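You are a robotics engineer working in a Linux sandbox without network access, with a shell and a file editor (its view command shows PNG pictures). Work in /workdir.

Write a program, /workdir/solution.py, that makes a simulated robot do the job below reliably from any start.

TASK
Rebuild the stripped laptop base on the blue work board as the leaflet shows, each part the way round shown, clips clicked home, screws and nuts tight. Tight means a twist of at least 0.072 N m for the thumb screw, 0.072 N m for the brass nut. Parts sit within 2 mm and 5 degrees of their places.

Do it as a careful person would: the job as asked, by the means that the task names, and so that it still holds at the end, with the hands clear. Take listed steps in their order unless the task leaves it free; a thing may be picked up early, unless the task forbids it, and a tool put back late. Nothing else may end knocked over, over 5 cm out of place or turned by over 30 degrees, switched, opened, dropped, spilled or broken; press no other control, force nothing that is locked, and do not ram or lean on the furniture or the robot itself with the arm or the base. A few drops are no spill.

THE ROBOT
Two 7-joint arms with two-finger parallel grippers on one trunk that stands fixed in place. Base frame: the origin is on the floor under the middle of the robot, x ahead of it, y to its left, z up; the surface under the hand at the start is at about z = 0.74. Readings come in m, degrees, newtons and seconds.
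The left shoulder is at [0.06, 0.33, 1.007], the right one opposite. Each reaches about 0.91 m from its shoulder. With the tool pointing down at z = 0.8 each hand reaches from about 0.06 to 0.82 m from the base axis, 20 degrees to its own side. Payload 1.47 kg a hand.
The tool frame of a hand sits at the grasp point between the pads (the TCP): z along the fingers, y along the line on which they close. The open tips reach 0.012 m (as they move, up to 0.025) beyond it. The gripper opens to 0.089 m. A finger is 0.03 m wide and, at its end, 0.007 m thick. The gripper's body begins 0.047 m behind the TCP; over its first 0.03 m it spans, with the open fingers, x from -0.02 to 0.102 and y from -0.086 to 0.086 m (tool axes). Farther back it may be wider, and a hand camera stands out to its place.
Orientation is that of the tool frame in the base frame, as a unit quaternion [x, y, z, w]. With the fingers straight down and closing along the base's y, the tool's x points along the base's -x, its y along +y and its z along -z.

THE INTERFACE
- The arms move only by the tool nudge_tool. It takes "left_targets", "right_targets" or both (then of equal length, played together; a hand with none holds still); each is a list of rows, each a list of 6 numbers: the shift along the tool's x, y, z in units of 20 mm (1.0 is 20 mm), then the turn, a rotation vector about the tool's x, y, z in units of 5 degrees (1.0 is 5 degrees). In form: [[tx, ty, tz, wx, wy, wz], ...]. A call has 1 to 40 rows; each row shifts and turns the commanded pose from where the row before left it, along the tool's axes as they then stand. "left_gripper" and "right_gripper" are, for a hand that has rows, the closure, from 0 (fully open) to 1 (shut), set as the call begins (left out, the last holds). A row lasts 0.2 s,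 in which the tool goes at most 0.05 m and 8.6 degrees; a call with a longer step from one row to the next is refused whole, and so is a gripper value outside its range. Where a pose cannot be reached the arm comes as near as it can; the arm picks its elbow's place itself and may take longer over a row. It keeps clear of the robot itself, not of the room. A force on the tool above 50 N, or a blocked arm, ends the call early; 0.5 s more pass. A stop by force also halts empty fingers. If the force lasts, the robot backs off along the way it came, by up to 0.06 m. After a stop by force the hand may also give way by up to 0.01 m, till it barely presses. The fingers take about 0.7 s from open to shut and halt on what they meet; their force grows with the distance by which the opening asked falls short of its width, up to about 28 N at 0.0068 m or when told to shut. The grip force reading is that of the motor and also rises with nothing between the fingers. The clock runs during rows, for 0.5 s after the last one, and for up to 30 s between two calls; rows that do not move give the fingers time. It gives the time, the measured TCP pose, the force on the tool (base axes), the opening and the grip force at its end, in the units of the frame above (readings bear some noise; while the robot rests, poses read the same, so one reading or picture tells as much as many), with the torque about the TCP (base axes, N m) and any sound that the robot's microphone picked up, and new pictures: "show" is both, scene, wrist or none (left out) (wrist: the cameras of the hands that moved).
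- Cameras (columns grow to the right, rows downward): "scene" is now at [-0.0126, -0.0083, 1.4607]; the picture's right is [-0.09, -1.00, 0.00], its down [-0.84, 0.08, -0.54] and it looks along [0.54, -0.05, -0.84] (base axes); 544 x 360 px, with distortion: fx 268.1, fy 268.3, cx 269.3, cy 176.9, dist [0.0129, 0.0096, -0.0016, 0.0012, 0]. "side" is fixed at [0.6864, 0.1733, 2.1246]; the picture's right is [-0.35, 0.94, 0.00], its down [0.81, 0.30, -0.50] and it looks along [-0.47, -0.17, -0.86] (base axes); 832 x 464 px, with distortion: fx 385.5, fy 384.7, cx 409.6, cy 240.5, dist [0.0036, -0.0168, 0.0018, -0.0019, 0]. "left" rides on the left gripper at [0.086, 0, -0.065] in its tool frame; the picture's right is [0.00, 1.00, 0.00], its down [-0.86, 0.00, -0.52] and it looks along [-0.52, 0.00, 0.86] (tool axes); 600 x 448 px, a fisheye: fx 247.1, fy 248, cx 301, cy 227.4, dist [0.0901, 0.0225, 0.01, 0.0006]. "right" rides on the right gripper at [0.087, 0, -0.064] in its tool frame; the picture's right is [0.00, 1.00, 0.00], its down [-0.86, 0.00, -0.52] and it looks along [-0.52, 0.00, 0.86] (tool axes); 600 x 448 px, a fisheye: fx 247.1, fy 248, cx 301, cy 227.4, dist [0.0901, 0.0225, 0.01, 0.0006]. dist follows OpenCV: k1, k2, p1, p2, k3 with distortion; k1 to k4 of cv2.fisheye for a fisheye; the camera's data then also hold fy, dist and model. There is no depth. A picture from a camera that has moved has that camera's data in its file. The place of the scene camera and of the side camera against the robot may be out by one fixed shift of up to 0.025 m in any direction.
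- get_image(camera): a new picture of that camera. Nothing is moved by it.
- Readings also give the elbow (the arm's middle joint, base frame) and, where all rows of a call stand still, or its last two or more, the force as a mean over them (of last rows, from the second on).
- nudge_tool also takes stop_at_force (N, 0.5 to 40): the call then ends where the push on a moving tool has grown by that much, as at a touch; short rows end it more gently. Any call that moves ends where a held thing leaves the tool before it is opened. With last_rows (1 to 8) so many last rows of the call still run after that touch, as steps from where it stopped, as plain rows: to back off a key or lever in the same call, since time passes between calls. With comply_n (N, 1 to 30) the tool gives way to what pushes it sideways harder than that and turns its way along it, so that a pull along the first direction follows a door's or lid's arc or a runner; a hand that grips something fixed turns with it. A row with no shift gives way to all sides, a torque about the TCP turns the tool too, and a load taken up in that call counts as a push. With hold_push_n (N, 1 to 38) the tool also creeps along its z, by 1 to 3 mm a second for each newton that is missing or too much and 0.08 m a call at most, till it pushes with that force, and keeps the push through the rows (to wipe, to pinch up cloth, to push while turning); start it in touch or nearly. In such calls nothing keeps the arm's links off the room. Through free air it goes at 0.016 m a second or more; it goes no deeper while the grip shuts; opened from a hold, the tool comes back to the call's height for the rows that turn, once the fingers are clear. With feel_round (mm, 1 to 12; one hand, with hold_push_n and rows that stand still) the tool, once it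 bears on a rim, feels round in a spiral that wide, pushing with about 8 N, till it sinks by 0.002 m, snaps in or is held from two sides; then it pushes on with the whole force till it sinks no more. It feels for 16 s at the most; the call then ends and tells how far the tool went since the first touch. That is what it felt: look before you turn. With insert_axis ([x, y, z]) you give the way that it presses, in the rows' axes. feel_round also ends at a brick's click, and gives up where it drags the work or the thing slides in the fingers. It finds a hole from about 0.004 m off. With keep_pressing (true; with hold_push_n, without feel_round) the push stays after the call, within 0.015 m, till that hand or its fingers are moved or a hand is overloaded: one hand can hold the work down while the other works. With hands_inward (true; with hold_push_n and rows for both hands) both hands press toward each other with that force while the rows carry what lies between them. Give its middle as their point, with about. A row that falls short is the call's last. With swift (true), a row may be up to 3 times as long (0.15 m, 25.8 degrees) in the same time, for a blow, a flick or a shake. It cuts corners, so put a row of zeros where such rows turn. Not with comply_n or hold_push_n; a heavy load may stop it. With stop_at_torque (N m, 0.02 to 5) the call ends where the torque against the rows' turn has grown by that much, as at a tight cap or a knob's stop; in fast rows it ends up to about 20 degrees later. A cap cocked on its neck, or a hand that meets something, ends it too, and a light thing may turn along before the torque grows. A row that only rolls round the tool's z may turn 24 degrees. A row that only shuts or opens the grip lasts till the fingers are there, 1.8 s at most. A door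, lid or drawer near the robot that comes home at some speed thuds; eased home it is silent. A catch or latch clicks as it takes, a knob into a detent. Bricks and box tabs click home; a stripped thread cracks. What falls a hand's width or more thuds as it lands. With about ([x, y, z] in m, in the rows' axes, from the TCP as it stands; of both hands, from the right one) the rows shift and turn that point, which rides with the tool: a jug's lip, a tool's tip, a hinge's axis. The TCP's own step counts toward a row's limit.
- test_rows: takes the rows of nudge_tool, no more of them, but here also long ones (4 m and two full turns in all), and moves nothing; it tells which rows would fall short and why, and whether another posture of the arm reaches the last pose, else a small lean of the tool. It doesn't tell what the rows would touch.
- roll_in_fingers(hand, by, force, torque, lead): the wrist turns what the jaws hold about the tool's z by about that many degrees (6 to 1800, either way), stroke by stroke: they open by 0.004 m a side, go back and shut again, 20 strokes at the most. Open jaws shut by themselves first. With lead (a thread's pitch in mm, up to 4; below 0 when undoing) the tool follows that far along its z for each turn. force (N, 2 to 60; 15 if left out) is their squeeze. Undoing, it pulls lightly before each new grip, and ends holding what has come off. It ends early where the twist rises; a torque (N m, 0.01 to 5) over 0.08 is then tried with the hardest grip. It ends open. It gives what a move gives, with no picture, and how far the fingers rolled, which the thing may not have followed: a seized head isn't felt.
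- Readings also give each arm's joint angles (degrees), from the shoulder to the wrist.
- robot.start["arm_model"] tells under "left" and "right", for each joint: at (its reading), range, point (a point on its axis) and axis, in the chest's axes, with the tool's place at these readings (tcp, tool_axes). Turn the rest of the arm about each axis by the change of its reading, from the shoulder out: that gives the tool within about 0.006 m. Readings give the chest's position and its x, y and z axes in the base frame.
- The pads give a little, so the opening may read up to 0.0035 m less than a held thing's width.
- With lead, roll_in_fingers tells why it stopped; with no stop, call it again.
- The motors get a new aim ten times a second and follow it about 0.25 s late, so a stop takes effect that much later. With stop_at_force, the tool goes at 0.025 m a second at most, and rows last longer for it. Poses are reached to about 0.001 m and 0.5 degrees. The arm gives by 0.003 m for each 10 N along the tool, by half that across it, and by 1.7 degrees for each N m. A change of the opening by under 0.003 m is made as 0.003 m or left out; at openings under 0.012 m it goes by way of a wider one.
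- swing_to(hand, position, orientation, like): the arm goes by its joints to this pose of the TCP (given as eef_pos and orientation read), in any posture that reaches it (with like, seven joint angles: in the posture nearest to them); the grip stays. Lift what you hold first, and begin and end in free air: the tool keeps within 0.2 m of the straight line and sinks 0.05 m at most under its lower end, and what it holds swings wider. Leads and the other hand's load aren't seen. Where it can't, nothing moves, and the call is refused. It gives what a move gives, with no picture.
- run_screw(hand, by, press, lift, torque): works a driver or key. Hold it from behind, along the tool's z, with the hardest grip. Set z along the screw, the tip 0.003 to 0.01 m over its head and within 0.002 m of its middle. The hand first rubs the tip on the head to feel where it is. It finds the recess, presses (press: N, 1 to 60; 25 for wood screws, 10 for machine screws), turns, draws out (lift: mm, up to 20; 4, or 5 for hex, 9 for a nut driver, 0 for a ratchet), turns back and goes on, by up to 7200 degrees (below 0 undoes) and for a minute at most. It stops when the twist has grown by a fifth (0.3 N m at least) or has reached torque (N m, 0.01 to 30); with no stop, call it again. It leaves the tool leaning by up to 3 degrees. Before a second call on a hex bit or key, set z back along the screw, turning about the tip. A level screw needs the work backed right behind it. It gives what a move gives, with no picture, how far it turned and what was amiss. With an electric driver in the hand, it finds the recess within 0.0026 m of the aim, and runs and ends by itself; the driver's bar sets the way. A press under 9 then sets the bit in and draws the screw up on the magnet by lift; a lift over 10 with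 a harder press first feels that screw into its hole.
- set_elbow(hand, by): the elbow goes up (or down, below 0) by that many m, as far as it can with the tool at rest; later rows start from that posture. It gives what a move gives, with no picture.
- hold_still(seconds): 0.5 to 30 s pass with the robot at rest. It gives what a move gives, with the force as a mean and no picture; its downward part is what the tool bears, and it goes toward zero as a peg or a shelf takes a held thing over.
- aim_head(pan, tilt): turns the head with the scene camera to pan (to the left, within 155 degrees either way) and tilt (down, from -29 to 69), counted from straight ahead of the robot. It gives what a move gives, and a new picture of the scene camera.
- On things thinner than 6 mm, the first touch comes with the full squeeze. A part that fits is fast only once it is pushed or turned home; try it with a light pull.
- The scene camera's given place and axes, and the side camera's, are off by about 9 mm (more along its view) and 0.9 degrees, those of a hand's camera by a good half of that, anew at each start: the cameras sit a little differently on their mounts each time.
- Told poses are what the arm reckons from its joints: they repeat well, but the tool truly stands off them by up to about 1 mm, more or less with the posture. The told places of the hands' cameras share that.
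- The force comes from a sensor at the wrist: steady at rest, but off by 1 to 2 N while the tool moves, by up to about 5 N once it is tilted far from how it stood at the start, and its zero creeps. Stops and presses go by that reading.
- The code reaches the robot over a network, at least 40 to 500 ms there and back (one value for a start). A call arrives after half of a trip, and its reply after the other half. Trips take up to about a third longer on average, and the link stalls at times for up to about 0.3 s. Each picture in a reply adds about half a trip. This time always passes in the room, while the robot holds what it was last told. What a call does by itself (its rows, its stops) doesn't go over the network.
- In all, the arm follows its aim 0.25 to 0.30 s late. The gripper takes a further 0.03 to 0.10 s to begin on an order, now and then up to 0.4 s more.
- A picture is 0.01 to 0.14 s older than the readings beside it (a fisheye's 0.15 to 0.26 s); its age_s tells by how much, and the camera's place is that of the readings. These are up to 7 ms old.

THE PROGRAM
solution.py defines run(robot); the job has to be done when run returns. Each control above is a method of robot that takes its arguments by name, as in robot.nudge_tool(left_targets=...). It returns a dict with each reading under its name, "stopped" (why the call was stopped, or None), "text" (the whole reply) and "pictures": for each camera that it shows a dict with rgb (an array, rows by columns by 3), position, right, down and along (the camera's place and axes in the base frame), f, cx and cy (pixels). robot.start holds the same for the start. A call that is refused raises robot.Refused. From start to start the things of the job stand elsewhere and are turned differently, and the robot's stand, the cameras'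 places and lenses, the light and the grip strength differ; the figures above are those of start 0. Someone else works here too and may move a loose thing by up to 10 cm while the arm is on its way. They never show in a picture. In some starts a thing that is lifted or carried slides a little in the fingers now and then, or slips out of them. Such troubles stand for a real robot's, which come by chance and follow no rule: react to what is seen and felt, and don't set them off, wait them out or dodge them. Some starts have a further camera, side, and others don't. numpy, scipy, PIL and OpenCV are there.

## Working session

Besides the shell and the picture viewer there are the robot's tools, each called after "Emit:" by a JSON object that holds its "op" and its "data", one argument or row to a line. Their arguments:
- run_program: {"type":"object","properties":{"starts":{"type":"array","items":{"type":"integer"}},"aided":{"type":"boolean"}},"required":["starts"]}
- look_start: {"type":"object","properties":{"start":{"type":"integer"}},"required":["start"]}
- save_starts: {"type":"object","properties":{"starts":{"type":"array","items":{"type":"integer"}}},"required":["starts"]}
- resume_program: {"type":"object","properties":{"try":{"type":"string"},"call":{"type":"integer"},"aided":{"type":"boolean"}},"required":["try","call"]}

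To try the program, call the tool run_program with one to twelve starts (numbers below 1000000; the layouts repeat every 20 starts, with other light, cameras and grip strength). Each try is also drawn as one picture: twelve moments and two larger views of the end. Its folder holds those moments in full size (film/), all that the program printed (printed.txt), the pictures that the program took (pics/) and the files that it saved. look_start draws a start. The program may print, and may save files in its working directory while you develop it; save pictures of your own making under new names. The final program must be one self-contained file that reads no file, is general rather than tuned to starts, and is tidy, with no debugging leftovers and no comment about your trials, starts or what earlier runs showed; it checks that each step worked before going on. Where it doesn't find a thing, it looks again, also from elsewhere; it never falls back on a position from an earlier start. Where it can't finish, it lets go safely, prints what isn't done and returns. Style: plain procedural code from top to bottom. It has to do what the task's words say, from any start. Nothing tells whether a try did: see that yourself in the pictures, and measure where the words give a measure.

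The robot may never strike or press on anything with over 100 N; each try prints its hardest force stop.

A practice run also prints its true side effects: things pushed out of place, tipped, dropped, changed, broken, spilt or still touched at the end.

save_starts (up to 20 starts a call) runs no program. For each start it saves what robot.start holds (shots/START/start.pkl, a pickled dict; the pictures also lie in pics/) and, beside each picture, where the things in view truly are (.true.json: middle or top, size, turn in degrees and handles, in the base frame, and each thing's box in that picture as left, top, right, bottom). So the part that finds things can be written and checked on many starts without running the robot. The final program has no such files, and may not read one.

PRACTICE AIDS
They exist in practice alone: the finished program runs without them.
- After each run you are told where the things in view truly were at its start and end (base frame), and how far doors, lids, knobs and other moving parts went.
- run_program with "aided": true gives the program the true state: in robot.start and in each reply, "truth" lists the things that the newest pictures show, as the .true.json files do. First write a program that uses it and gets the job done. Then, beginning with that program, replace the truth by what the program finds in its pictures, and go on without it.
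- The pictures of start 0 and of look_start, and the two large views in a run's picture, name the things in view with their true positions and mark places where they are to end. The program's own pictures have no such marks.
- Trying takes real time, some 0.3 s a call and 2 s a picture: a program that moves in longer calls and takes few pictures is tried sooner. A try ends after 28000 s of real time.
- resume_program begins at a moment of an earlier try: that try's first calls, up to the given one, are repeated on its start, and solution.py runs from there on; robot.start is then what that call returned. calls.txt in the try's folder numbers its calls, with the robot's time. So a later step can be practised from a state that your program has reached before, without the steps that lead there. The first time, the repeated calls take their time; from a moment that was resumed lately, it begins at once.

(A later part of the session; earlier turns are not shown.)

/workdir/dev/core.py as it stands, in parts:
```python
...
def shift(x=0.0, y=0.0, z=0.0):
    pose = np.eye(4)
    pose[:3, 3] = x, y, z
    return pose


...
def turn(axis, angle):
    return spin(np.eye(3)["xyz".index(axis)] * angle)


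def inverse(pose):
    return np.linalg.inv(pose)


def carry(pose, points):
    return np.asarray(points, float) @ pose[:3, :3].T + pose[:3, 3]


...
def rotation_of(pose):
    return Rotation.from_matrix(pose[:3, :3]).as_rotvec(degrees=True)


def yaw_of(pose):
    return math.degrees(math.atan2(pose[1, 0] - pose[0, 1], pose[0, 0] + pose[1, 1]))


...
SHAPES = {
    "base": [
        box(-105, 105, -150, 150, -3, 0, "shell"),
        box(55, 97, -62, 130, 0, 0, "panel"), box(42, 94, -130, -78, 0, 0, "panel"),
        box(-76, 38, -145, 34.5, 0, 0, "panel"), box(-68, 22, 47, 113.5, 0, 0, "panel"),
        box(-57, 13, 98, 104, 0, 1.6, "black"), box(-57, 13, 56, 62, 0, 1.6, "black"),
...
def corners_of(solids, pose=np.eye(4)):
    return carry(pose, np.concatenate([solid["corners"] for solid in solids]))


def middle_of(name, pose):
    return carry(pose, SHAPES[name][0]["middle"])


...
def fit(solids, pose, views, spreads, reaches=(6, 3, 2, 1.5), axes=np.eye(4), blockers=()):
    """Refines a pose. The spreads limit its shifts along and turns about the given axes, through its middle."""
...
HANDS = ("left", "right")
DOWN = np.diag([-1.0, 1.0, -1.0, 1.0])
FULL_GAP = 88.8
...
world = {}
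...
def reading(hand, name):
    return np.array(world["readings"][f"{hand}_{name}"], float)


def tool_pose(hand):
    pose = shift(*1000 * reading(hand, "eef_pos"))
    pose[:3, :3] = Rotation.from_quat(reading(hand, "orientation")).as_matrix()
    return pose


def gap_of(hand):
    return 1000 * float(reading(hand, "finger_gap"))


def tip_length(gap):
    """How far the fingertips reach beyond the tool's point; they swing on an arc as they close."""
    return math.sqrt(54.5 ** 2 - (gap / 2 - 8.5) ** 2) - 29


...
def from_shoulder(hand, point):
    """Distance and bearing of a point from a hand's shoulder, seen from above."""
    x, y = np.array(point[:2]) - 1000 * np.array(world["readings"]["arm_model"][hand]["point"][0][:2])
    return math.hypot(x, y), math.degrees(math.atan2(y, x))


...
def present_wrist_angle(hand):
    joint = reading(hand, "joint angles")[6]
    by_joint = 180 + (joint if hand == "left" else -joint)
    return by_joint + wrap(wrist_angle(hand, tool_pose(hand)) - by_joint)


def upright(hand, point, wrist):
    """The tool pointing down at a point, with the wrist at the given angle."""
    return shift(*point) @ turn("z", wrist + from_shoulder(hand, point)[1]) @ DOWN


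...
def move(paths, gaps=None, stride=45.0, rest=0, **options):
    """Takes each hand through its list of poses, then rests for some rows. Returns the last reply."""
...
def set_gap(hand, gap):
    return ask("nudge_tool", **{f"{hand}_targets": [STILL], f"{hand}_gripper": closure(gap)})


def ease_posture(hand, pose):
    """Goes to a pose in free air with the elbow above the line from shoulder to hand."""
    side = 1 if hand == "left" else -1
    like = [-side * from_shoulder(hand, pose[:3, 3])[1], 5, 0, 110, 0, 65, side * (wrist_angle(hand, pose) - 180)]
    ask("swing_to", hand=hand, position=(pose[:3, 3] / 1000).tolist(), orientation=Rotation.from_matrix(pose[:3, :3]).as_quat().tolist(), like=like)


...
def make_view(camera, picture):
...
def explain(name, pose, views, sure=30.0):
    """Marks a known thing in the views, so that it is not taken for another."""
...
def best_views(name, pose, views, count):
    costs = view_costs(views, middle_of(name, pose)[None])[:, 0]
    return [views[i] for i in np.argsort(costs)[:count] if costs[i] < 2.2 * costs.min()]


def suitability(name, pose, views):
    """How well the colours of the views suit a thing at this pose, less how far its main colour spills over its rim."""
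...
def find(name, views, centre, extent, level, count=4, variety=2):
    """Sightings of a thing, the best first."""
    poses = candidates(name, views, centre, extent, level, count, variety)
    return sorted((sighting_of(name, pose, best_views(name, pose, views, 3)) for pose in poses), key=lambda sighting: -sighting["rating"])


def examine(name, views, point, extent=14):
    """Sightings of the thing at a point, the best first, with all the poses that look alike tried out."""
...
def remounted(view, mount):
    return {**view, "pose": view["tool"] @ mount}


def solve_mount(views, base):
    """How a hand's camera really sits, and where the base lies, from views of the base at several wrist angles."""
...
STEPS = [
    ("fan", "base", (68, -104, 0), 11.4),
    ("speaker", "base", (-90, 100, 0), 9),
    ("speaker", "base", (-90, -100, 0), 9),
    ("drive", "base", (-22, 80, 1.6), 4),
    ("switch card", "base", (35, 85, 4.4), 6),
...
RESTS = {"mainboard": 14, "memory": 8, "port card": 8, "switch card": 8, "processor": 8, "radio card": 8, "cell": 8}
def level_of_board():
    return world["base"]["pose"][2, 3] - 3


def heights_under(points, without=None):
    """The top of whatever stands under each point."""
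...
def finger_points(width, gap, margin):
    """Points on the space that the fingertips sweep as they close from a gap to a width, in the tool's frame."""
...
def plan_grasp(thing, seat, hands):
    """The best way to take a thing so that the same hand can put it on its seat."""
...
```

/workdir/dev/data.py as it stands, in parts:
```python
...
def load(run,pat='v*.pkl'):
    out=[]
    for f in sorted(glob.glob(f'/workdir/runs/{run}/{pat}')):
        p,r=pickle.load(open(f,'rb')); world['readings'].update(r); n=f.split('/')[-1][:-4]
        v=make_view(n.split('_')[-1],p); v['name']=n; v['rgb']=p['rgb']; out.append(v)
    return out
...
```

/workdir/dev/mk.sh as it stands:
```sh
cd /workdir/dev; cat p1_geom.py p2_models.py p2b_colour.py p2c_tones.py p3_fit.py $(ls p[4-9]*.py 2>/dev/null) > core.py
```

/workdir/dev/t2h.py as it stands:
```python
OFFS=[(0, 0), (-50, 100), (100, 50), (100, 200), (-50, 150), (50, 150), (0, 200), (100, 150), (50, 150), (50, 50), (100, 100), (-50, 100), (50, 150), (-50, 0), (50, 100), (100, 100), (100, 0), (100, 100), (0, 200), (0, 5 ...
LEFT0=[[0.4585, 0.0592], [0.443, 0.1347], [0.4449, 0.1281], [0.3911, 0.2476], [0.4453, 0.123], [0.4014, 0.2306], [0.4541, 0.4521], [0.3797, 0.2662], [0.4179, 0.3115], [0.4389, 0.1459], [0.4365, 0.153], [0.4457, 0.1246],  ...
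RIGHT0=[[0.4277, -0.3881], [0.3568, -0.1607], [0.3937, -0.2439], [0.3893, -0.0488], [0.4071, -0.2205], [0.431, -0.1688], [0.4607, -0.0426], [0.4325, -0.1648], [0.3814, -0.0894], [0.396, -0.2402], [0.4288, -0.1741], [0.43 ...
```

```bash
cd /workdir/dev; cat > p8_handle.py <<'EOF'
# ---------------------------------------------------------------- getting about

def side_of(hand):
    return 1 if hand == "left" else -1


def on_base(x, y, z):
    return carry(world["base"]["pose"], [x, y, z])


def within_reach(hand, pose):
    """The pose, drawn back to where the arm reaches with ease and keeps off the leaflet."""
    pose = pose.copy()
    pose[0, 3] = min(pose[0, 3], on_base(110, 0, 0)[0])
    distance, bearing = from_shoulder(hand, pose[:3, 3])
    pose[:2, 3] -= max(distance - 690, 0) * turn("z", bearing)[:2, 0]
    return pose


def overlooking(hand, point, height, wrist=None):
    """A pose from which the hand's camera sees the surroundings of a point."""
    wrist = 180 - 140 * side_of(hand) if wrist is None else wrist
    return within_reach(hand, upright(hand, [*point[:2], level_of_board() + height], wrist) @ shift(-40, 0, 0))


def raised(pose):
    return shift(0, 0, max(level_of_board() + 90 - pose[2, 3], 0)) @ pose


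def travel(hand, pose, gap=None, rest=2):
    """Goes up, across and down to a pose."""
    now = tool_pose(hand)
    far = math.dist(now[:2, 3], pose[:2, 3]) > 15 or np.linalg.norm(rotation_of(inverse(now) @ pose)) > 15
    stops = [raised(now), raised(pose)] if far else []
    stops = [stop for stop, end in zip(stops, (now, pose)) if stop[2, 3] > end[2, 3] + 1]
    return move({hand: stops + [pose]}, None if gap is None else {hand: gap}, rest=rest)


def park(hand):
    pose = overlooking(hand, on_base(-150, 400 * side_of(hand), 0), 170, float(np.clip(present_wrist_angle(hand), 40, 320)))
    if math.dist(tool_pose(hand)[:3, 3], pose[:3, 3]) > 60:
        travel(hand, pose, rest=0)


def take_turn(hand):
    """Clears the way for a hand, and brings its elbow back if that has swung out."""
    park(HANDS[1 - HANDS.index(hand)])
    if abs(reading(hand, "joint angles")[2]) > 55:
        move({hand: [shift(0, 0, 60) @ raised(tool_pose(hand))]})
        ease_posture(hand, upright(hand, tool_pose(hand)[:3, 3], float(np.clip(present_wrist_angle(hand), 20, 340))))


def settle(hand, pose, tolerance=0.3):
    """Corrects what the joints' friction has left of a move."""
    for _ in range(3):
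        if math.dist(tool_pose(hand)[:3, 3], pose[:3, 3]) > tolerance:
            move({hand: [pose]})


def advance(hand, pose, force, stride=2.0):
    """Goes toward a pose till it meets a force. Returns how far short of the pose it ended."""
    move({hand: [pose]}, stride=stride, stop_at_force=force)
    return float((pose[:3, 3] - tool_pose(hand)[:3, 3]) @ pose[:3, 2])


def withdraw(hand, distance):
    now = tool_pose(hand)
    move({hand: [now @ shift(0, 0, -distance)]}, stride=8, rest=1)


# ---------------------------------------------------------------- learning where everything is

def find_base(views):
    sightings = [s for view in views for s in find("base", [view], (500, 0), (250, 400), 745, 3)]
    return max(sightings, key=lambda s: s["rating"] + 0.0, default=None)


def calibrate(hand):
    """Looks at the bare base from many sides and touches its floor, to learn how the hand's camera sits."""
    side, views = side_of(hand), []
    for x, y in ((-150, 70 * side), (-20, 0)):
        move({hand: [overlooking(hand, on_base(x, y, 0), 145)]}, rest=2)
        views.append(look(hand))
    base = fit(SHAPES["base"], find("base", views[-1:], on_base(0, 0, 0)[:2], (30, 30), level_of_board(), 1)[0]["pose"], views, [9, 9, 9, 0.1, 0.1, 2], (12, 6, 3, 2))[0]
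    for wrist in (140, 55, -30):
        move({hand: [upright(hand, carry(base, [-20, -55, 60]), 180 - side * wrist)]}, {hand: 0}, rest=2)
        views.append(look(hand))
    mount, base, agreement = solve_mount(views, base)
    pose = tool_pose(hand)
    pose[:2, 3] = carry(base, [-20, -55, 0])[:2]
    advance(hand, pose @ shift(0, 0, 60), 4)
    rise = tool_pose(hand)[2, 3] - tip_length(0) + 0.3 - carry(base, [-20, -55, 0])[2]
    world["mounts"][hand] = shift(0, 0, -rise) @ mount
    world["base"]["pose"] = shift(0, 0, rise) @ base
    note("calibrated", hand, world["mounts"][hand][:3, 3], world["base"]["pose"][:3, 3], agreement)
    withdraw(hand, 30)
    park(hand)
    set_gap(hand, FULL_GAP)
    return views


def survey():
    """Pictures of both ends of the board, taken with both hands at once."""
    views = []
    for x, y in ((-160, 240), (-50, 240), (50, 240), (50, 400), (-50, 400), (-160, 400)):
        move({hand: [overlooking(hand, on_base(x, y * side_of(hand), 0), 145)] for hand in HANDS}, dict.fromkeys(HANDS, FULL_GAP), rest=1)
        views += [look(hand) for hand in HANDS]
    return views


def search_board(name, views, count):
    """Adds the likeliest things of a kind on or beside the board to what is known."""
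    sightings = find(name, views, on_base(-45, 0, 0)[:2], (185, 470), level_of_board() + RESTS.get(name, 0), 2 + 3 * count)
    for _ in range(count):
        best = max(sightings, key=lambda sighting: sighting["rating"], default=None)
        if best and best["rating"] > 1.5:
            world["things"].append(best)
            note("found", name, best["pose"][:3, 3], best["rating"])
            explain(name, best["pose"], views, 300)
            for sighting in sightings:
                if math.dist(middle_of(name, sighting["pose"]), middle_of(name, best["pose"])) < 3 * SHAPES[name][0]["radius"]:
                    sighting["rating"] = -9 if sighting is not best and suitability(name, sighting["pose"], best_views(name, sighting["pose"], views, 3)) < 0.3 else sighting["rating"]
            sightings = [s for s in sightings if s is not best]


def take_stock():
    start = world["robot"].start["pictures"]
    world["base"] = find_base([make_view(camera, start[camera]) for camera in HANDS])
    world["things"] = [world["base"]]
    world["base"]["pose"] = shift(*world["base"]["pose"][:3, 3]) @ turn("z", yaw_of(world["base"]["pose"]))
    note("base", world["base"]["pose"][:3, 3], world["base"]["rating"])
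    for hand in HANDS:
        ease_posture(hand, overlooking(hand, on_base(-160, 400 * side_of(hand), 0), 200))
    views = [view for hand in HANDS for view in calibrate(hand)[:2]]
    views = [remounted(view, world["mounts"][view["camera"]]) for view in views] + survey()
    for view in views:
        view.pop("usual", None)
    explain("base", world["base"]["pose"], views, 3000)
    for name in ("mainboard", "battery", "drive", "fan", "heat sink", "foam", "memory", "port card", "switch card",
                 "processor", "radio card", "cell", "speaker", "sticker", "nut", "jack", "screw"):
        search_board(name, views, max(1, sum(step[0] == name for step in STEPS)))


# ---------------------------------------------------------------- taking and putting

def look_past(hand, thing):
    """A picture in which the known things near this one are accounted for."""
    view = look(hand)
    for other in world["things"]:
        if other is not thing and other["name"] in SHAPES and math.dist(other["pose"][:2, 3], thing["pose"][:2, 3]) < 60 + SHAPES[other["name"]][0]["radius"]:
            explain(other["name"], other["pose"], [view])
    return view


def above(hand, thing, tool):
    """A pose with the camera close over a thing, and the wrist turned as for the given pose of the tool."""
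    point = middle_of(thing["name"], thing["pose"])
    height = max(corners_of(SHAPES[thing["name"]], thing["pose"])[:, 2].max(), level_of_board() + 15) + 42
    pose = shift(*point[:2], height) @ turn("z", yaw_of(tool @ DOWN)) @ DOWN
    pose = within_reach(hand, pose @ shift(-70, 0, 0))
    pose[2, 3] = max(pose[2, 3], heights_under(carry(pose, finger_points(0, FULL_GAP, 8))).max() + 35)
    return pose


def approach(thing, planner):
    """Looks closely at a thing till a hand stands right over it, ready to take it. Returns the plan, or None."""
    name, plan = thing["name"], planner(thing, HANDS)
    hand = plan["hand"]
    take_turn(hand)
    travel(hand, above(hand, thing, plan["tool"]), FULL_GAP)
    views = [look_past(hand, thing)]
    for _ in range(5):
        sightings = examine(name, views[-4:], middle_of(name, thing["pose"]))
        note("examined", name, len(views), [round(s["rating"], 1) for s in sightings[:4]], sightings and sightings[0]["pose"])
        if not sightings or sightings[0]["rating"] < 2 or suitability(name, sightings[0]["pose"], views[-1:]) < 0:
            return None
        thing["pose"] = sightings[0]["pose"]
        plan = planner(thing, [hand])
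        ready = plan["tool"] @ shift(0, 0, -22)
        off = inverse(ready) @ tool_pose(hand)
        note("plan", plan["hand"], plan["grip"], plan["gap"], plan["cost"], off[:3, 3], rotation_of(off))
        if np.linalg.norm(off[:3, 3]) < 8 and np.linalg.norm(rotation_of(off)) < 12:
            move({hand: [ready @ shift(0, 0, 4)]}, {hand: plan["gap"]}, stride=4, rest=2)
            return plan
        travel(hand, ready, min(plan["gap"] + 25, FULL_GAP))
        views.append(look_past(hand, thing))
    return None


def holds(hand, width):
    return max(width - 4.5, 0.8) < gap_of(hand) < width + 2


def take(thing, plan):
    """Closes the hand on a thing. Returns the thing's pose in the tool's frame, or None."""
    hand = plan["hand"]
    short = advance(hand, plan["tool"], 4, 4)
    note("down", short, (inverse(plan["tool"]) @ tool_pose(hand))[:3, 3], gap_of(hand), reading(hand, "force"))
    if not world["readings"]["stopped"]:
        settle(hand, plan["tool"])
    if short < 1.5:
        set_gap(hand, max(plan["width"] - 8, 0))
        error = inverse(tool_pose(hand)) @ plan["tool"]
        note("shut", error[:3, 3], rotation_of(error), gap_of(hand), reading(hand, "force"), reading(hand, "grasp_force"))
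        if holds(hand, plan["width"]):
            return shift(error[0, 3], 0, error[2, 3]) @ turn("y", rotation_of(error)[1]) @ inverse(plan["held"])
        set_gap(hand, plan["gap"])
    withdraw(hand, 30)
    return None


def blockers_for(host):
    return [(SHAPES[t["name"]], t["pose"]) for t in world["things"] if t.get("fitted") and t is not host]


def host_of(step):
    return next(thing for thing in world["things"] if thing["name"] == step[1])


def seat_of(step):
    return host_of(step)["pose"] @ shift(*step[2])


def refit_host(step, views, extra=()):
    host = host_of(step)
    pose, agreement = fit(SHAPES[host["name"]], host["pose"], views, [2, 2, 0.4, 0.1, 0.1, 0.6], (6, 3, 2, 1.5), blockers=blockers_for(host) + list(extra))
    note("host", host["name"], (pose @ shift(*step[2]))[:3, 3] - seat_of(step)[:3, 3], rotation_of(inverse(host["pose"]) @ pose), agreement)
    if agreement > 0.3:
        change = pose @ inverse(host["pose"])
        for thing in world["things"]:
            if thing.get("fitted") or thing is world["base"]:
                thing["pose"] = change @ thing["pose"]


def put(thing, step, plan, held):
    name, hand, entry = thing["name"], plan["hand"], step[3]
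    goal = lambda height: shift(0, 0, height) @ seat_of(step) @ plan["seat"] @ inverse(held)
    withdraw(hand, 12)
    travel(hand, goal(entry + 8))
    view = look(hand)
    seen, agreement = fit(SHAPES[name], view["tool"] @ held, [view], [2, 0.5, 0.5, 0.5, 2, 0.5], (6, 3, 2, 1.5), view["tool"])
    error = inverse(view["tool"]) @ seen
    note("in hand", (error - held)[:3, 3], rotation_of(error @ inverse(held)), agreement, gap_of(hand))
    refit_host(step, [view], [(SHAPES[name], seen)])
    move({hand: [goal(entry + 2)]}, stride=4)
    settle(hand, goal(entry + 2))
    for force in (4, 12, 25):
        advance(hand, goal(-9), force, 1.5)
        note("push", force, (inverse(goal(0) @ DOWN) @ tool_pose(hand))[:3, 3], reading(hand, "force"), gap_of(hand))
    look(hand)
    set_gap(hand, plan["width"] + 4)
    note("opened", (inverse(goal(0) @ DOWN) @ tool_pose(hand))[:3, 3], reading(hand, "force"), gap_of(hand))
    withdraw(hand, 25)
    thing.update(pose=seat_of(step) @ plan["seat"], fitted=True)
    check(thing, step, hand, plan)
    spot = shift(*PRESS.get(name, (0, 0)))
    top = heights_under(carry(thing["pose"] @ spot, [[0, 0, 0], [2, 2, 0], [-2, -2, 0]])).max()
    pose = shift(*(thing["pose"] @ spot)[:2, 3], top + tip_length(0)) @ turn("z", yaw_of(tool_pose(hand) @ DOWN)) @ DOWN
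    move({hand: [shift(0, 0, 15) @ pose]}, {hand: 0}, rest=4)
    for force in (5, 15, 35):
        advance(hand, shift(0, 0, -14) @ pose, force, 1.5)
        note("press", force, (tool_pose(hand) - pose)[:3, 3], reading(hand, "force"))
    withdraw(hand, 25)
    check(thing, step, hand, plan)


PRESS = {"mainboard": (10, -34), "fan": (0, 0)}


def check(thing, step, hand, plan):
    name = thing["name"]
    views = [look(hand)]
    travel(hand, above(hand, thing, tool_pose(hand)), FULL_GAP)
    views.append(look(hand))
    refit_host(step, views)
    seen, agreement = fit(SHAPES[name], thing["pose"], views, [3, 3, 3, 4, 4, 4], (8, 4, 2, 1.5))
    error = inverse(seat_of(step) @ plan["seat"]) @ seen
    note("CHECK", name, error[:3, 3], rotation_of(error), agreement)


def do_step(step):
    name = step[0]
    things = [t for t in world["things"] if t["name"] == name and not t.get("fitted")]
    if not things:
        return False
    thing = min(things, key=lambda t: math.dist(t["pose"][:2, 3], seat_of(step)[:2, 3]))
    for _ in range(2):
        plan = approach(thing, lambda thing, hands: plan_grasp(thing, seat_of(step), hands))
        held = take(thing, plan) if plan else None
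        if held is not None:
            put(thing, step, plan, held)
            return True
    return False
EOF
cat > devhead.py <<'EOF'

import pickle, time, traceback, zlib, base64
np.set_printoptions(precision=2, suppress=True, linewidth=200)
DEV = {"calls": 0, "pics": 0, "t0": time.time(), "keys": set()}
def show(x):
    if isinstance(x, np.ndarray) and x.shape == (4, 4): return f"[{x[:3,3]} r{rotation_of(x).round(1)}]"
    if isinstance(x, (float, np.floating)): return f"{x:.2f}"
    return str(x)
def note(*items):
    with open("log.txt", "a") as f: f.write(f"{DEV['calls']:4d} p{DEV['pics']:03d} {world['readings']['time']:6.1f} " + " ".join(show(x) for x in items) + "\n")
_ask = ask
def ask(control, **arguments):
    DEV["calls"] += 1
    reply = _ask(control, **arguments)
    with open("replies.txt", "a") as f: f.write(f"#{DEV['calls']} {control} { {k: (len(v) if 'targets' in k else v) for k, v in arguments.items()} }\n{reply['text']}\n")
    odd = [l for l in reply["text"].splitlines() if not l.startswith(("time", "left_", "right_", "chest", "head pan", "left joints", "right joints", "taken", "stopped in row")) and l.strip()]
    if odd and control != "get_image": note("   !!", control, " | ".join(odd)[:300])
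    return reply
_look = look
def look(camera):
    view = _look(camera)
    DEV["pics"] += 1
    keep = {k: v for k, v in view.items() if k not in ("picture", "tones", "usual")}
    keep["png"] = cv2.imencode(".png", view["picture"].astype(np.uint8))[1]
    keep["things"] = world.get("things"); keep["gap"] = gap_of(camera) if camera in HANDS else 0
    pickle.dump(keep, open(f"p{DEV['pics']:03d}.pkl", "wb"))
    return view
def save_state(tag):
    pickle.dump({**{k: v for k, v in world.items() if k not in ("robot", "rays", "readings")}, "dev": dict(DEV), "arm_model": world["readings"]["arm_model"]}, open(f"state_{tag}.pkl", "wb"))
    note("STATE", tag, "real", round(time.time() - DEV["t0"]))
def begin(robot, state=None):
    world.update(robot=robot, readings=dict(robot.start), mounts={}, rays={})
    if state:
        state = pickle.loads(zlib.decompress(base64.b64decode(state)))
        DEV.update(state.pop("dev"), t0=time.time()); world["readings"].setdefault("arm_model", state.pop("arm_model")); world.update(state)
def layout(robot):
    return min(range(20), key=lambda i: np.abs(np.array(LEFT0[i]) - robot.start["left_eef_pos"][:2]).sum() + np.abs(np.array(RIGHT0[i]) - robot.start["right_eef_pos"][:2]).sum())
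EOF
grep -E '^(LEFT0|RIGHT0)' t2h.py >> devhead.py
cat > e1.py <<'EOF'
def run(robot):
    begin(robot)
    todo = {0: [0, 1, 2], 1: [3, 4, 5], 6: [6, 18, 0], 10: [7, 10, 11], 13: [7, 14, 16], 19: [7, 17, 15], 3: [0, 18, 1], 16: [18, 3, 6]}[layout(robot)]
    try:
        take_stock(); save_state("stock")
        for i in todo:
            note("STEP", i, STEPS[i][0]); print(STEPS[i][0], do_step(STEPS[i])); save_state(i)
    except Exception:
        traceback.print_exc()
EOF
cat > build.sh <<'EOF'
cd /workdir/dev; sh mk.sh; cat core.py devhead.py $1 > ../solution.py; python -c "import ast;ast.parse(open('../solution.py').read())"; python -m pyflakes ../solution.py 2>/dev/null
EOF
sh build.sh e1.py; python - <<'EOF'
import pickle
st=pickle.load(open('/workdir/runs/008_start0/start.pkl','rb')); print(st['text'][:1500]); print(st.keys())
EOF
```

```text
time: 0.0
left_eef_pos: [0.4585, 0.0592, 1.0181]
left_orientation: [0.0, 1.0, 0.0, 0.0]
left_force: [0.0, 0.0, 0.0]
left_moment: [0.0, 0.0, 0.0]
left_finger_gap: 0.0888
left_grasp_force: 0.0
left_joint angles: [27.4, 0.8, 6.9, 107.6, -0.1, 71.6, -145.8]
left_elbow: [0.1069, 0.299, 1.2992]
right_eef_pos: [0.4277, -0.3881, 1.0413]
right_orientation: [0.0, 1.0, 0.0, 0.0]
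right_force: [0.0, 0.0, 0.0]
right_moment: [0.0, 0.0, 0.0]
right_finger_gap: 0.0888
right_grasp_force: 0.1
right_joint angles: [-61.6, -29.9, 42.0, 124.6, 19.8, 79.2, 152.5]
right_elbow: [0.038, -0.215, 1.28]
chest position: [-0.0001, -0.0001, 1.0071]
chest axes: [[1.0, 0.0, 0.0], [0.0, 1.0, 0.0], [0.0, 0.0, 1.0]]
head pan, tilt: [-5.3, 57.4]
dict_keys(['stopped', 'text', 'time', 'left_eef_pos', 'left_orientation', 'left_force', 'left_moment', 'left_finger_gap', 'left_grasp_force', 'left_joint angles', 'left_elbow', 'right_eef_pos', 'right_orientation', 'right_force', 'right_moment', 'right_finger_gap', 'right_grasp_force', 'right_joint angles', 'right_elbow', 'chest position', 'chest axes', 'head pan, tilt', 'pictures', 'arm_model'])
```

Emit:
{"op": "run_program", "data": {
  "starts": [0,1,6,10,13,19,3,16]
}}

```text
start 0: the program ran to its end; ended at 165 s after 93 calls; force stops 0; side effects: none; picture: runs/009_start0/film.png
truly, at the start (base frame, m): laptop speaker middle [0.382, 0.252, 0.754], turned -95.0 degrees; laptop speaker middle [0.452, 0.357, 0.754], turned -94.0 degrees; red port card middle [0.425, 0.125, 0.76], turned -90.0 degrees; orange switch card middle [0.418, 0.265, 0.76], turned -90.0 degrees; laptop mainboard middle [0.558, -0.37, 0.77], turned -90.0 degrees; socket processor middle [0.335, -0.152, 0.757], turned -90.0 degrees; laptop heat sink middle [0.41, -0.315, 0.761], turned -90.0 degrees; laptop fan middle [0.351, -0.508, 0.753], turned 88.0 degrees; power jack middle [0.312, 0.243, 0.754], turned -163.0 degrees; small drive middle [0.51, 0.135, 0.752], turned -90.0 degrees; thumb screw middle [0.487, 0.357, 0.754], turned 87.0 degrees; thumb screw middle [0.281, 0.273, 0.746], turned -34.0 degrees;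 brass nut middle [0.485, -0.466, 0.753], turned -30.0 degrees; brass nut middle [0.314, -0.292, 0.753], turned -47.0 degrees; laptop memory middle [0.335, 0.038, 0.758], turned -90.0 degrees; laptop memory middle [0.335, -0.064, 0.758], turned -90.0 degrees
truly, at the end (base frame, m): laptop speaker middle [0.382, 0.252, 0.754], turned -94.0 degrees; laptop speaker middle [0.452, 0.357, 0.754], turned -94.0 degrees; red port card middle [0.425, 0.125, 0.76], turned -90.0 degrees; orange switch card middle [0.418, 0.265, 0.76], turned -90.0 degrees; laptop mainboard middle [0.558, -0.37, 0.77], turned -90.0 degrees; socket processor middle [0.335, -0.152, 0.757], turned -90.0 degrees; laptop heat sink middle [0.41, -0.315, 0.761], turned -90.0 degrees; laptop fan middle [0.553, -0.184, 0.757], turned -90.0 degrees; power jack middle [0.312, 0.243, 0.754], turned -163.0 degrees; small drive middle [0.51, 0.135, 0.752], turned -90.0 degrees; thumb screw middle [0.489, 0.359, 0.754], turned 38.0 degrees; thumb screw middle [0.281, 0.273, 0.746], turned -34.0 degrees; brass nut middle [0.485, -0.466, 0.753], turned -30.0 degrees; brass nut middle [0.314, -0.292, 0.753], turned -47.0 degrees; laptop memory middle [0.335, 0.038, 0.758], turned -90.0 degrees; laptop memory middle [0.335, -0.064, 0.758], turned -90.0 degrees
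fan True
speaker False
speaker False

start 1: the program ran to its end; ended at 268 s after 149 calls; force stops 0; side effects: none; picture: runs/009_start1/film.png
truly, at the start (base frame, m): laptop speaker middle [0.269, 0.43, 0.754], turned -172.0 degrees; laptop speaker middle [0.386, 0.306, 0.754], turned -166.0 degrees; red port card middle [0.375, 0.225, 0.76], turned -90.0 degrees; orange switch card middle [0.368, 0.365, 0.76], turned -90.0 degrees; laptop mainboard middle [0.508, -0.27, 0.77], turned -90.0 degrees; socket processor middle [0.285, -0.052, 0.757], turned -90.0 degrees; laptop heat sink middle [0.36, -0.215, 0.761], turned -90.0 degrees; laptop fan middle [0.385, -0.335, 0.753], turned -90.0 degrees; power jack middle [0.248, 0.181, 0.754], turned -6.0 degrees; small drive middle [0.46, 0.235, 0.752], turned -90.0 degrees; thumb screw middle [0.245, 0.301, 0.754], turned 142.0 degrees; thumb screw middle [0.474, 0.423, 0.754], turned 148.0 degrees; brass nut middle [0.321, -0.434, 0.745], turned 152.0 degrees; brass nut middle [0.27, -0.175, 0.753], turned 100.0 degrees; laptop memory middle [0.285, 0.138, 0.758], turned -90.0 degrees; laptop memory middle [0.285, 0.036, 0.758], turned -90.0 degrees
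truly, at the end (base frame, m): laptop speaker middle [0.269, 0.43, 0.754], turned -172.0 degrees; laptop speaker middle [0.386, 0.306, 0.754], turned -167.0 degrees; red port card middle [0.416, 0.154, 0.76], turned -90.0 degrees; orange switch card middle [0.476, 0.105, 0.76], turned -90.0 degrees; laptop mainboard middle [0.508, -0.27, 0.77], turned -90.0 degrees; socket processor middle [0.285, -0.052, 0.757], turned -90.0 degrees; laptop heat sink middle [0.36, -0.215, 0.761], turned -90.0 degrees; laptop fan middle [0.385, -0.335, 0.753], turned -90.0 degrees; power jack middle [0.248, 0.181, 0.754], turned -6.0 degrees; small drive middle [0.419, 0.1, 0.757], turned -90.0 degrees; thumb screw middle [0.246, 0.302, 0.754], turned 53.0 degrees; brass nut middle [0.321, -0.434, 0.745], turned 152.0 degrees; brass nut middle [0.27, -0.175, 0.753], turned 100.0 degrees; laptop memory middle [0.285, 0.138, 0.758], turned -90.0 degrees; laptop memory middle [0.285, 0.036, 0.758], turned -90.0 degrees; radio card middle [0.285, -0.118, 0.757], turned -90.0 degrees
drive True
switch card True
port card True

start 6: the program ran to its end; ended at 252 s after 137 calls; force stops 0; side effects: none; picture: runs/009_start6/film.png
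truly, at the start (base frame, m): laptop speaker middle [0.511, 0.496, 0.754], turned 77.0 degrees; laptop speaker middle [0.455, 0.442, 0.754], turned -80.0 degrees; red port card middle [0.425, 0.325, 0.76], turned -90.0 degrees; orange switch card middle [0.418, 0.465, 0.76], turned -90.0 degrees; laptop mainboard middle [0.558, -0.17, 0.77], turned -90.0 degrees; socket processor middle [0.335, 0.048, 0.757], turned -90.0 degrees; laptop heat sink middle [0.41, -0.115, 0.761], turned -90.0 degrees; laptop fan middle [0.313, -0.295, 0.753], turned 163.0 degrees; power jack middle [0.293, 0.339, 0.754], turned 12.0 degrees; small drive middle [0.51, 0.335, 0.752], turned -90.0 degrees; thumb screw middle [0.362, 0.549, 0.754], turned -54.0 degrees; thumb screw middle [0.404, 0.504, 0.754], turned -19.0 degrees; brass nut middle [0.279, -0.044, 0.745], turned -85.0 degrees; brass nut middle [0.364, -0.206, 0.753], turned 135.0 degrees; laptop memory middle [0.335, 0.238, 0.758], turned -90.0 degrees; laptop memory middle [0.335, 0.136, 0.758], turned -90.0 degrees
truly, at the end (base frame, m): laptop speaker middle [0.511, 0.496, 0.754], turned 77.0 degrees; laptop speaker middle [0.455, 0.442, 0.754], turned -80.0 degrees; red port card middle [0.425, 0.325, 0.76], turned -90.0 degrees; orange switch card middle [0.418, 0.465, 0.76], turned -90.0 degrees; laptop mainboard middle [0.558, -0.17, 0.77], turned -90.0 degrees; socket processor middle [0.335, 0.048, 0.757], turned -90.0 degrees; laptop heat sink middle [0.41, -0.115, 0.761], turned -90.0 degrees; laptop fan middle [0.553, 0.016, 0.757], turned -90.0 degrees; power jack middle [0.526, 0.259, 0.759], turned -90.0 degrees; small drive middle [0.51, 0.335, 0.752], turned -90.0 degrees; thumb screw middle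 [0.363, 0.55, 0.754], turned 30.0 degrees; thumb screw middle [0.404, 0.506, 0.754], turned 71.0 degrees; brass nut middle [0.279, -0.044, 0.745], turned -85.0 degrees; brass nut middle [0.364, -0.206, 0.753], turned 135.0 degrees; laptop memory middle [0.335, 0.238, 0.758], turned -90.0 degrees; laptop memory middle [0.335, 0.136, 0.758], turned -90.0 degrees
jack True
battery False
fan True

start 10: the program ran to its end; ended at 226 s after 136 calls; force stops 0; side effects: none; picture: runs/009_start10/film.png
truly, at the start (base frame, m): laptop speaker middle [0.405, 0.319, 0.754], turned 123.0 degrees; laptop speaker middle [0.538, 0.294, 0.754], turned 17.0 degrees; red port card middle [0.525, 0.225, 0.76], turned -90.0 degrees; orange switch card middle [0.518, 0.365, 0.76], turned -90.0 degrees; laptop mainboard middle [0.658, -0.27, 0.77], turned -90.0 degrees; socket processor middle [0.435, -0.052, 0.757], turned -90.0 degrees; laptop heat sink middle [0.51, -0.215, 0.761], turned -90.0 degrees; laptop fan middle [0.386, -0.238, 0.752], turned -131.0 degrees; power jack middle [0.392, 0.193, 0.754], turned -29.0 degrees; small drive middle [0.61, 0.235, 0.752], turned -90.0 degrees; thumb screw middle [0.66, 0.44, 0.754], turned -76.0 degrees; thumb screw middle [0.449, 0.427, 0.754], turned -97.0 degrees; brass nut middle [0.469, -0.387, 0.753], turned 39.0 degrees; brass nut middle [0.51, -0.295, 0.753], turned 171.0 degrees; laptop memory middle [0.435, 0.138, 0.758], turned -90.0 degrees; laptop memory middle [0.435, 0.036, 0.758], turned -90.0 degrees
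truly, at the end (base frame, m): laptop speaker middle [0.405, 0.319, 0.754], turned 123.0 degrees; laptop speaker middle [0.538, 0.294, 0.754], turned 17.0 degrees; red port card middle [0.525, 0.225, 0.76], turned -90.0 degrees; orange switch card middle [0.518, 0.365, 0.76], turned -90.0 degrees; laptop mainboard middle [0.762, -0.265, 0.754], turned -88.0 degrees; socket processor middle [0.775, -0.296, 0.751], turned -69.0 degrees; laptop heat sink middle [0.638, -0.254, 0.753], turned -70.0 degrees; laptop fan middle [0.386, -0.238, 0.752], turned -131.0 degrees; power jack middle [0.392, 0.193, 0.754], turned -29.0 degrees; small drive middle [0.61, 0.235, 0.752], turned -90.0 degrees; thumb screw middle [0.661, 0.438, 0.754], turned -71.0 degrees; thumb screw middle [0.449, 0.425, 0.754], turned -90.0 degrees; brass nut middle [0.469, -0.387, 0.753], turned 39.0 degrees; brass nut middle [0.51, -0.295, 0.753], turned 171.0 degrees; laptop memory middle [0.435, 0.138, 0.758], turned -90.0 degrees; laptop memory middle [0.435, 0.036, 0.758], turned -90.0 degrees
mainboard False
processor True
heat sink True

start 13: the program ran to its end; ended at 218 s after 142 calls; force stops 0; side effects: none; picture: runs/009_start13/film.png
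truly, at the start (base frame, m): laptop speaker middle [0.387, 0.357, 0.754], turned 0.0 degrees; laptop speaker middle [0.311, 0.276, 0.754], turned -53.0 degrees; red port card middle [0.375, 0.125, 0.76], turned -90.0 degrees; orange switch card middle [0.368, 0.265, 0.76], turned -90.0 degrees; laptop mainboard middle [0.508, -0.37, 0.77], turned -90.0 degrees; socket processor middle [0.285, -0.152, 0.757], turned -90.0 degrees; laptop heat sink middle [0.36, -0.315, 0.761], turned -90.0 degrees; laptop fan middle [0.342, -0.525, 0.752], turned 162.0 degrees; power jack middle [0.48, 0.249, 0.754], turned -150.0 degrees; small drive middle [0.46, 0.135, 0.752], turned -90.0 degrees; thumb screw middle [0.247, -0.044, 0.754], turned -87.0 degrees; thumb screw middle [0.398, 0.196, 0.754], turned -108.0 degrees; brass nut middle [0.369, -0.399, 0.753], turned 177.0 degrees; brass nut middle [0.233, -0.417, 0.745], turned -124.0 degrees; laptop memory middle [0.285, 0.038, 0.758], turned -90.0 degrees; laptop memory middle [0.285, -0.064, 0.758], turned -90.0 degrees
truly, at the end (base frame, m): laptop speaker middle [0.387, 0.357, 0.754], turned 0.0 degrees; laptop speaker middle [0.311, 0.276, 0.754], turned -53.0 degrees; red port card middle [0.375, 0.125, 0.76], turned -90.0 degrees; orange switch card middle [0.368, 0.265, 0.76], turned -90.0 degrees; laptop mainboard middle [0.508, -0.37, 0.77], turned -89.0 degrees; socket processor middle [0.285, -0.152, 0.757], turned -90.0 degrees; laptop heat sink middle [0.36, -0.315, 0.761], turned -90.0 degrees; laptop fan middle [0.342, -0.525, 0.752], turned 162.0 degrees; power jack middle [0.48, 0.249, 0.754], turned -150.0 degrees; small drive middle [0.46, 0.135, 0.752], turned -90.0 degrees; thumb screw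 middle [0.248, -0.045, 0.754], turned -60.0 degrees; thumb screw middle [0.399, 0.194, 0.754], turned -71.0 degrees; brass nut middle [0.369, -0.399, 0.753], turned 177.0 degrees; brass nut middle [0.233, -0.417, 0.745], turned -124.0 degrees; laptop memory middle [0.285, 0.038, 0.758], turned -90.0 degrees; laptop memory middle [0.532, -0.332, 0.77], turned -89.0 degrees
mainboard False
memory True
cell False

start 19: the program ran to its end; ended at 181 s after 108 calls; force stops 0; side effects: none; picture: runs/009_start19/film.png
truly, at the start (base frame, m): laptop speaker middle [0.385, 0.238, 0.754], turned 100.0 degrees; laptop speaker middle [0.339, 0.368, 0.754], turned -97.0 degrees; red port card middle [0.425, 0.175, 0.76], turned -90.0 degrees; orange switch card middle [0.418, 0.315, 0.76], turned -90.0 degrees; laptop mainboard middle [0.558, -0.32, 0.77], turned -90.0 degrees; socket processor middle [0.335, -0.102, 0.757], turned -90.0 degrees; laptop heat sink middle [0.41, -0.265, 0.761], turned -90.0 degrees; laptop fan middle [0.32, -0.464, 0.753], turned 48.0 degrees; power jack middle [0.304, 0.333, 0.754], turned 104.0 degrees; small drive middle [0.51, 0.185, 0.752], turned -90.0 degrees; thumb screw middle [0.293, 0.035, 0.754], turned 53.0 degrees; thumb screw middle [0.464, 0.258, 0.754], turned -87.0 degrees; brass nut middle [0.276, -0.259, 0.745], turned 33.0 degrees; brass nut middle [0.323, -0.233, 0.753], turned -75.0 degrees; laptop memory middle [0.335, 0.088, 0.758], turned -90.0 degrees; laptop memory middle [0.335, -0.014, 0.758], turned -90.0 degrees
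truly, at the end (base frame, m): laptop speaker middle [0.385, 0.238, 0.754], turned 100.0 degrees; laptop speaker middle [0.339, 0.368, 0.754], turned -97.0 degrees; red port card middle [0.425, 0.175, 0.76], turned -90.0 degrees; orange switch card middle [0.418, 0.315, 0.76], turned -90.0 degrees; laptop mainboard middle [0.558, -0.32, 0.77], turned -89.0 degrees; socket processor middle [0.335, -0.102, 0.757], turned -90.0 degrees; laptop heat sink middle [0.41, -0.265, 0.761], turned -90.0 degrees; laptop fan middle [0.32, -0.464, 0.753], turned 48.0 degrees; power jack middle [0.304, 0.333, 0.754], turned 104.0 degrees; small drive middle [0.51, 0.185, 0.752], turned -90.0 degrees; thumb screw middle [0.293, 0.035, 0.754], turned 53.0 degrees; thumb screw middle [0.464, 0.258, 0.754], turned -87.0 degrees; brass nut middle [0.276, -0.259, 0.745], turned 33.0 degrees; brass nut middle [0.323, -0.233, 0.753], turned -75.0 degrees; laptop memory middle [0.335, 0.088, 0.758], turned -90.0 degrees; laptop memory middle [0.335, -0.014, 0.758], turned -90.0 degrees
mainboard False
radio card True
memory False

start 3: the program ran to its end; ended at 196 s after 123 calls; force stops 0; side effects: none; picture: runs/009_start3/film.png
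truly, at the start (base frame, m): laptop speaker middle [0.629, 0.496, 0.754], turned 82.0 degrees; laptop speaker middle [0.564, 0.511, 0.754], turned -122.0 degrees; red port card middle [0.525, 0.325, 0.76], turned -90.0 degrees; orange switch card middle [0.518, 0.465, 0.76], turned -90.0 degrees; laptop mainboard middle [0.658, -0.17, 0.77], turned -90.0 degrees; socket processor middle [0.435, 0.048, 0.757], turned -90.0 degrees; laptop heat sink middle [0.44, -0.098, 0.753], turned -83.0 degrees; laptop fan middle [0.452, -0.328, 0.752], turned -173.0 degrees; power jack middle [0.455, 0.354, 0.754], turned -26.0 degrees; small drive middle [0.61, 0.335, 0.752], turned -90.0 degrees; thumb screw middle [0.46, 0.542, 0.754], turned -95.0 degrees; thumb screw middle [0.437, 0.472, 0.754], turned -30.0 degrees; brass nut middle [0.392, -0.202, 0.753], turned -45.0 degrees; brass nut middle [0.54, -0.317, 0.753], turned 150.0 degrees; laptop memory middle [0.435, 0.238, 0.758], turned -90.0 degrees; laptop memory middle [0.435, 0.136, 0.758], turned -90.0 degrees
truly, at the end (base frame, m): laptop speaker middle [0.629, 0.496, 0.754], turned 82.0 degrees; laptop speaker middle [0.567, 0.431, 0.754], turned -118.0 degrees; red port card middle [0.525, 0.325, 0.76], turned -90.0 degrees; orange switch card middle [0.518, 0.465, 0.76], turned -90.0 degrees; laptop mainboard middle [0.658, -0.17, 0.77], turned -90.0 degrees; socket processor middle [0.435, 0.048, 0.757], turned -90.0 degrees; laptop heat sink middle [0.44, -0.098, 0.753], turned -83.0 degrees; laptop fan middle [0.653, 0.017, 0.756], turned -90.0 degrees; power jack middle [0.455, 0.354, 0.754], turned -26.0 degrees; small drive middle [0.61, 0.335, 0.752], turned -90.0 degrees; thumb screw middle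 [0.461, 0.54, 0.754], turned -68.0 degrees; brass nut middle [0.392, -0.202, 0.753], turned -45.0 degrees; brass nut middle [0.54, -0.317, 0.753], turned 150.0 degrees; laptop memory middle [0.435, 0.238, 0.758], turned -90.0 degrees; laptop memory middle [0.435, 0.136, 0.758], turned -90.0 degrees; radio card middle [0.435, -0.018, 0.757], turned -90.0 degrees
fan True
battery True
speaker False

start 16: the program ran to its end; ended at 251 s after 144 calls; force stops 0; side effects: none; picture: runs/009_start16/film.png
truly, at the start (base frame, m): laptop speaker middle [0.561, 0.351, 0.754], turned -59.0 degrees; laptop speaker middle [0.392, 0.036, 0.754], turned -78.0 degrees; red port card middle [0.525, 0.125, 0.76], turned -90.0 degrees; orange switch card middle [0.518, 0.265, 0.76], turned -90.0 degrees; laptop mainboard middle [0.658, -0.37, 0.77], turned -90.0 degrees; socket processor middle [0.435, -0.152, 0.757], turned -90.0 degrees; laptop heat sink middle [0.51, -0.315, 0.761], turned -90.0 degrees; laptop fan middle [0.385, -0.323, 0.752], turned -54.0 degrees; power jack middle [0.426, 0.183, 0.754], turned 32.0 degrees; small drive middle [0.61, 0.135, 0.752], turned -90.0 degrees; thumb screw middle [0.481, 0.355, 0.754], turned -9.0 degrees; thumb screw middle [0.472, 0.097, 0.754], turned -9.0 degrees; brass nut middle [0.425, -0.428, 0.753], turned -68.0 degrees; brass nut middle [0.54, -0.403, 0.753], turned 64.0 degrees; laptop memory middle [0.435, 0.038, 0.758], turned -90.0 degrees; laptop memory middle [0.435, -0.064, 0.758], turned -90.0 degrees
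truly, at the end (base frame, m): laptop speaker middle [0.561, 0.351, 0.754], turned -59.0 degrees; laptop speaker middle [0.392, 0.036, 0.754], turned -78.0 degrees; red port card middle [0.525, 0.125, 0.76], turned -90.0 degrees; orange switch card middle [0.518, 0.265, 0.76], turned -90.0 degrees; laptop mainboard middle [0.658, -0.37, 0.77], turned -90.0 degrees; socket processor middle [0.435, -0.152, 0.757], turned -90.0 degrees; laptop heat sink middle [0.51, -0.315, 0.761], turned -90.0 degrees; laptop fan middle [0.384, -0.323, 0.752], turned -54.0 degrees; power jack middle [0.627, 0.058, 0.758], turned -90.0 degrees; small drive middle [0.568, 0.0, 0.758], turned -90.0 degrees; thumb screw middle [0.472, 0.095, 0.754], turned -94.0 degrees; brass nut middle [0.425, -0.428, 0.753], turned -68.0 degrees; brass nut middle [0.54, -0.403, 0.753], turned 64.0 degrees; laptop memory middle [0.435, 0.038, 0.758], turned -90.0 degrees; laptop memory middle [0.435, -0.064, 0.758], turned -90.0 degrees; radio card middle [0.435, -0.218, 0.757], turned -90.0 degrees
battery True
drive True
jack True
```

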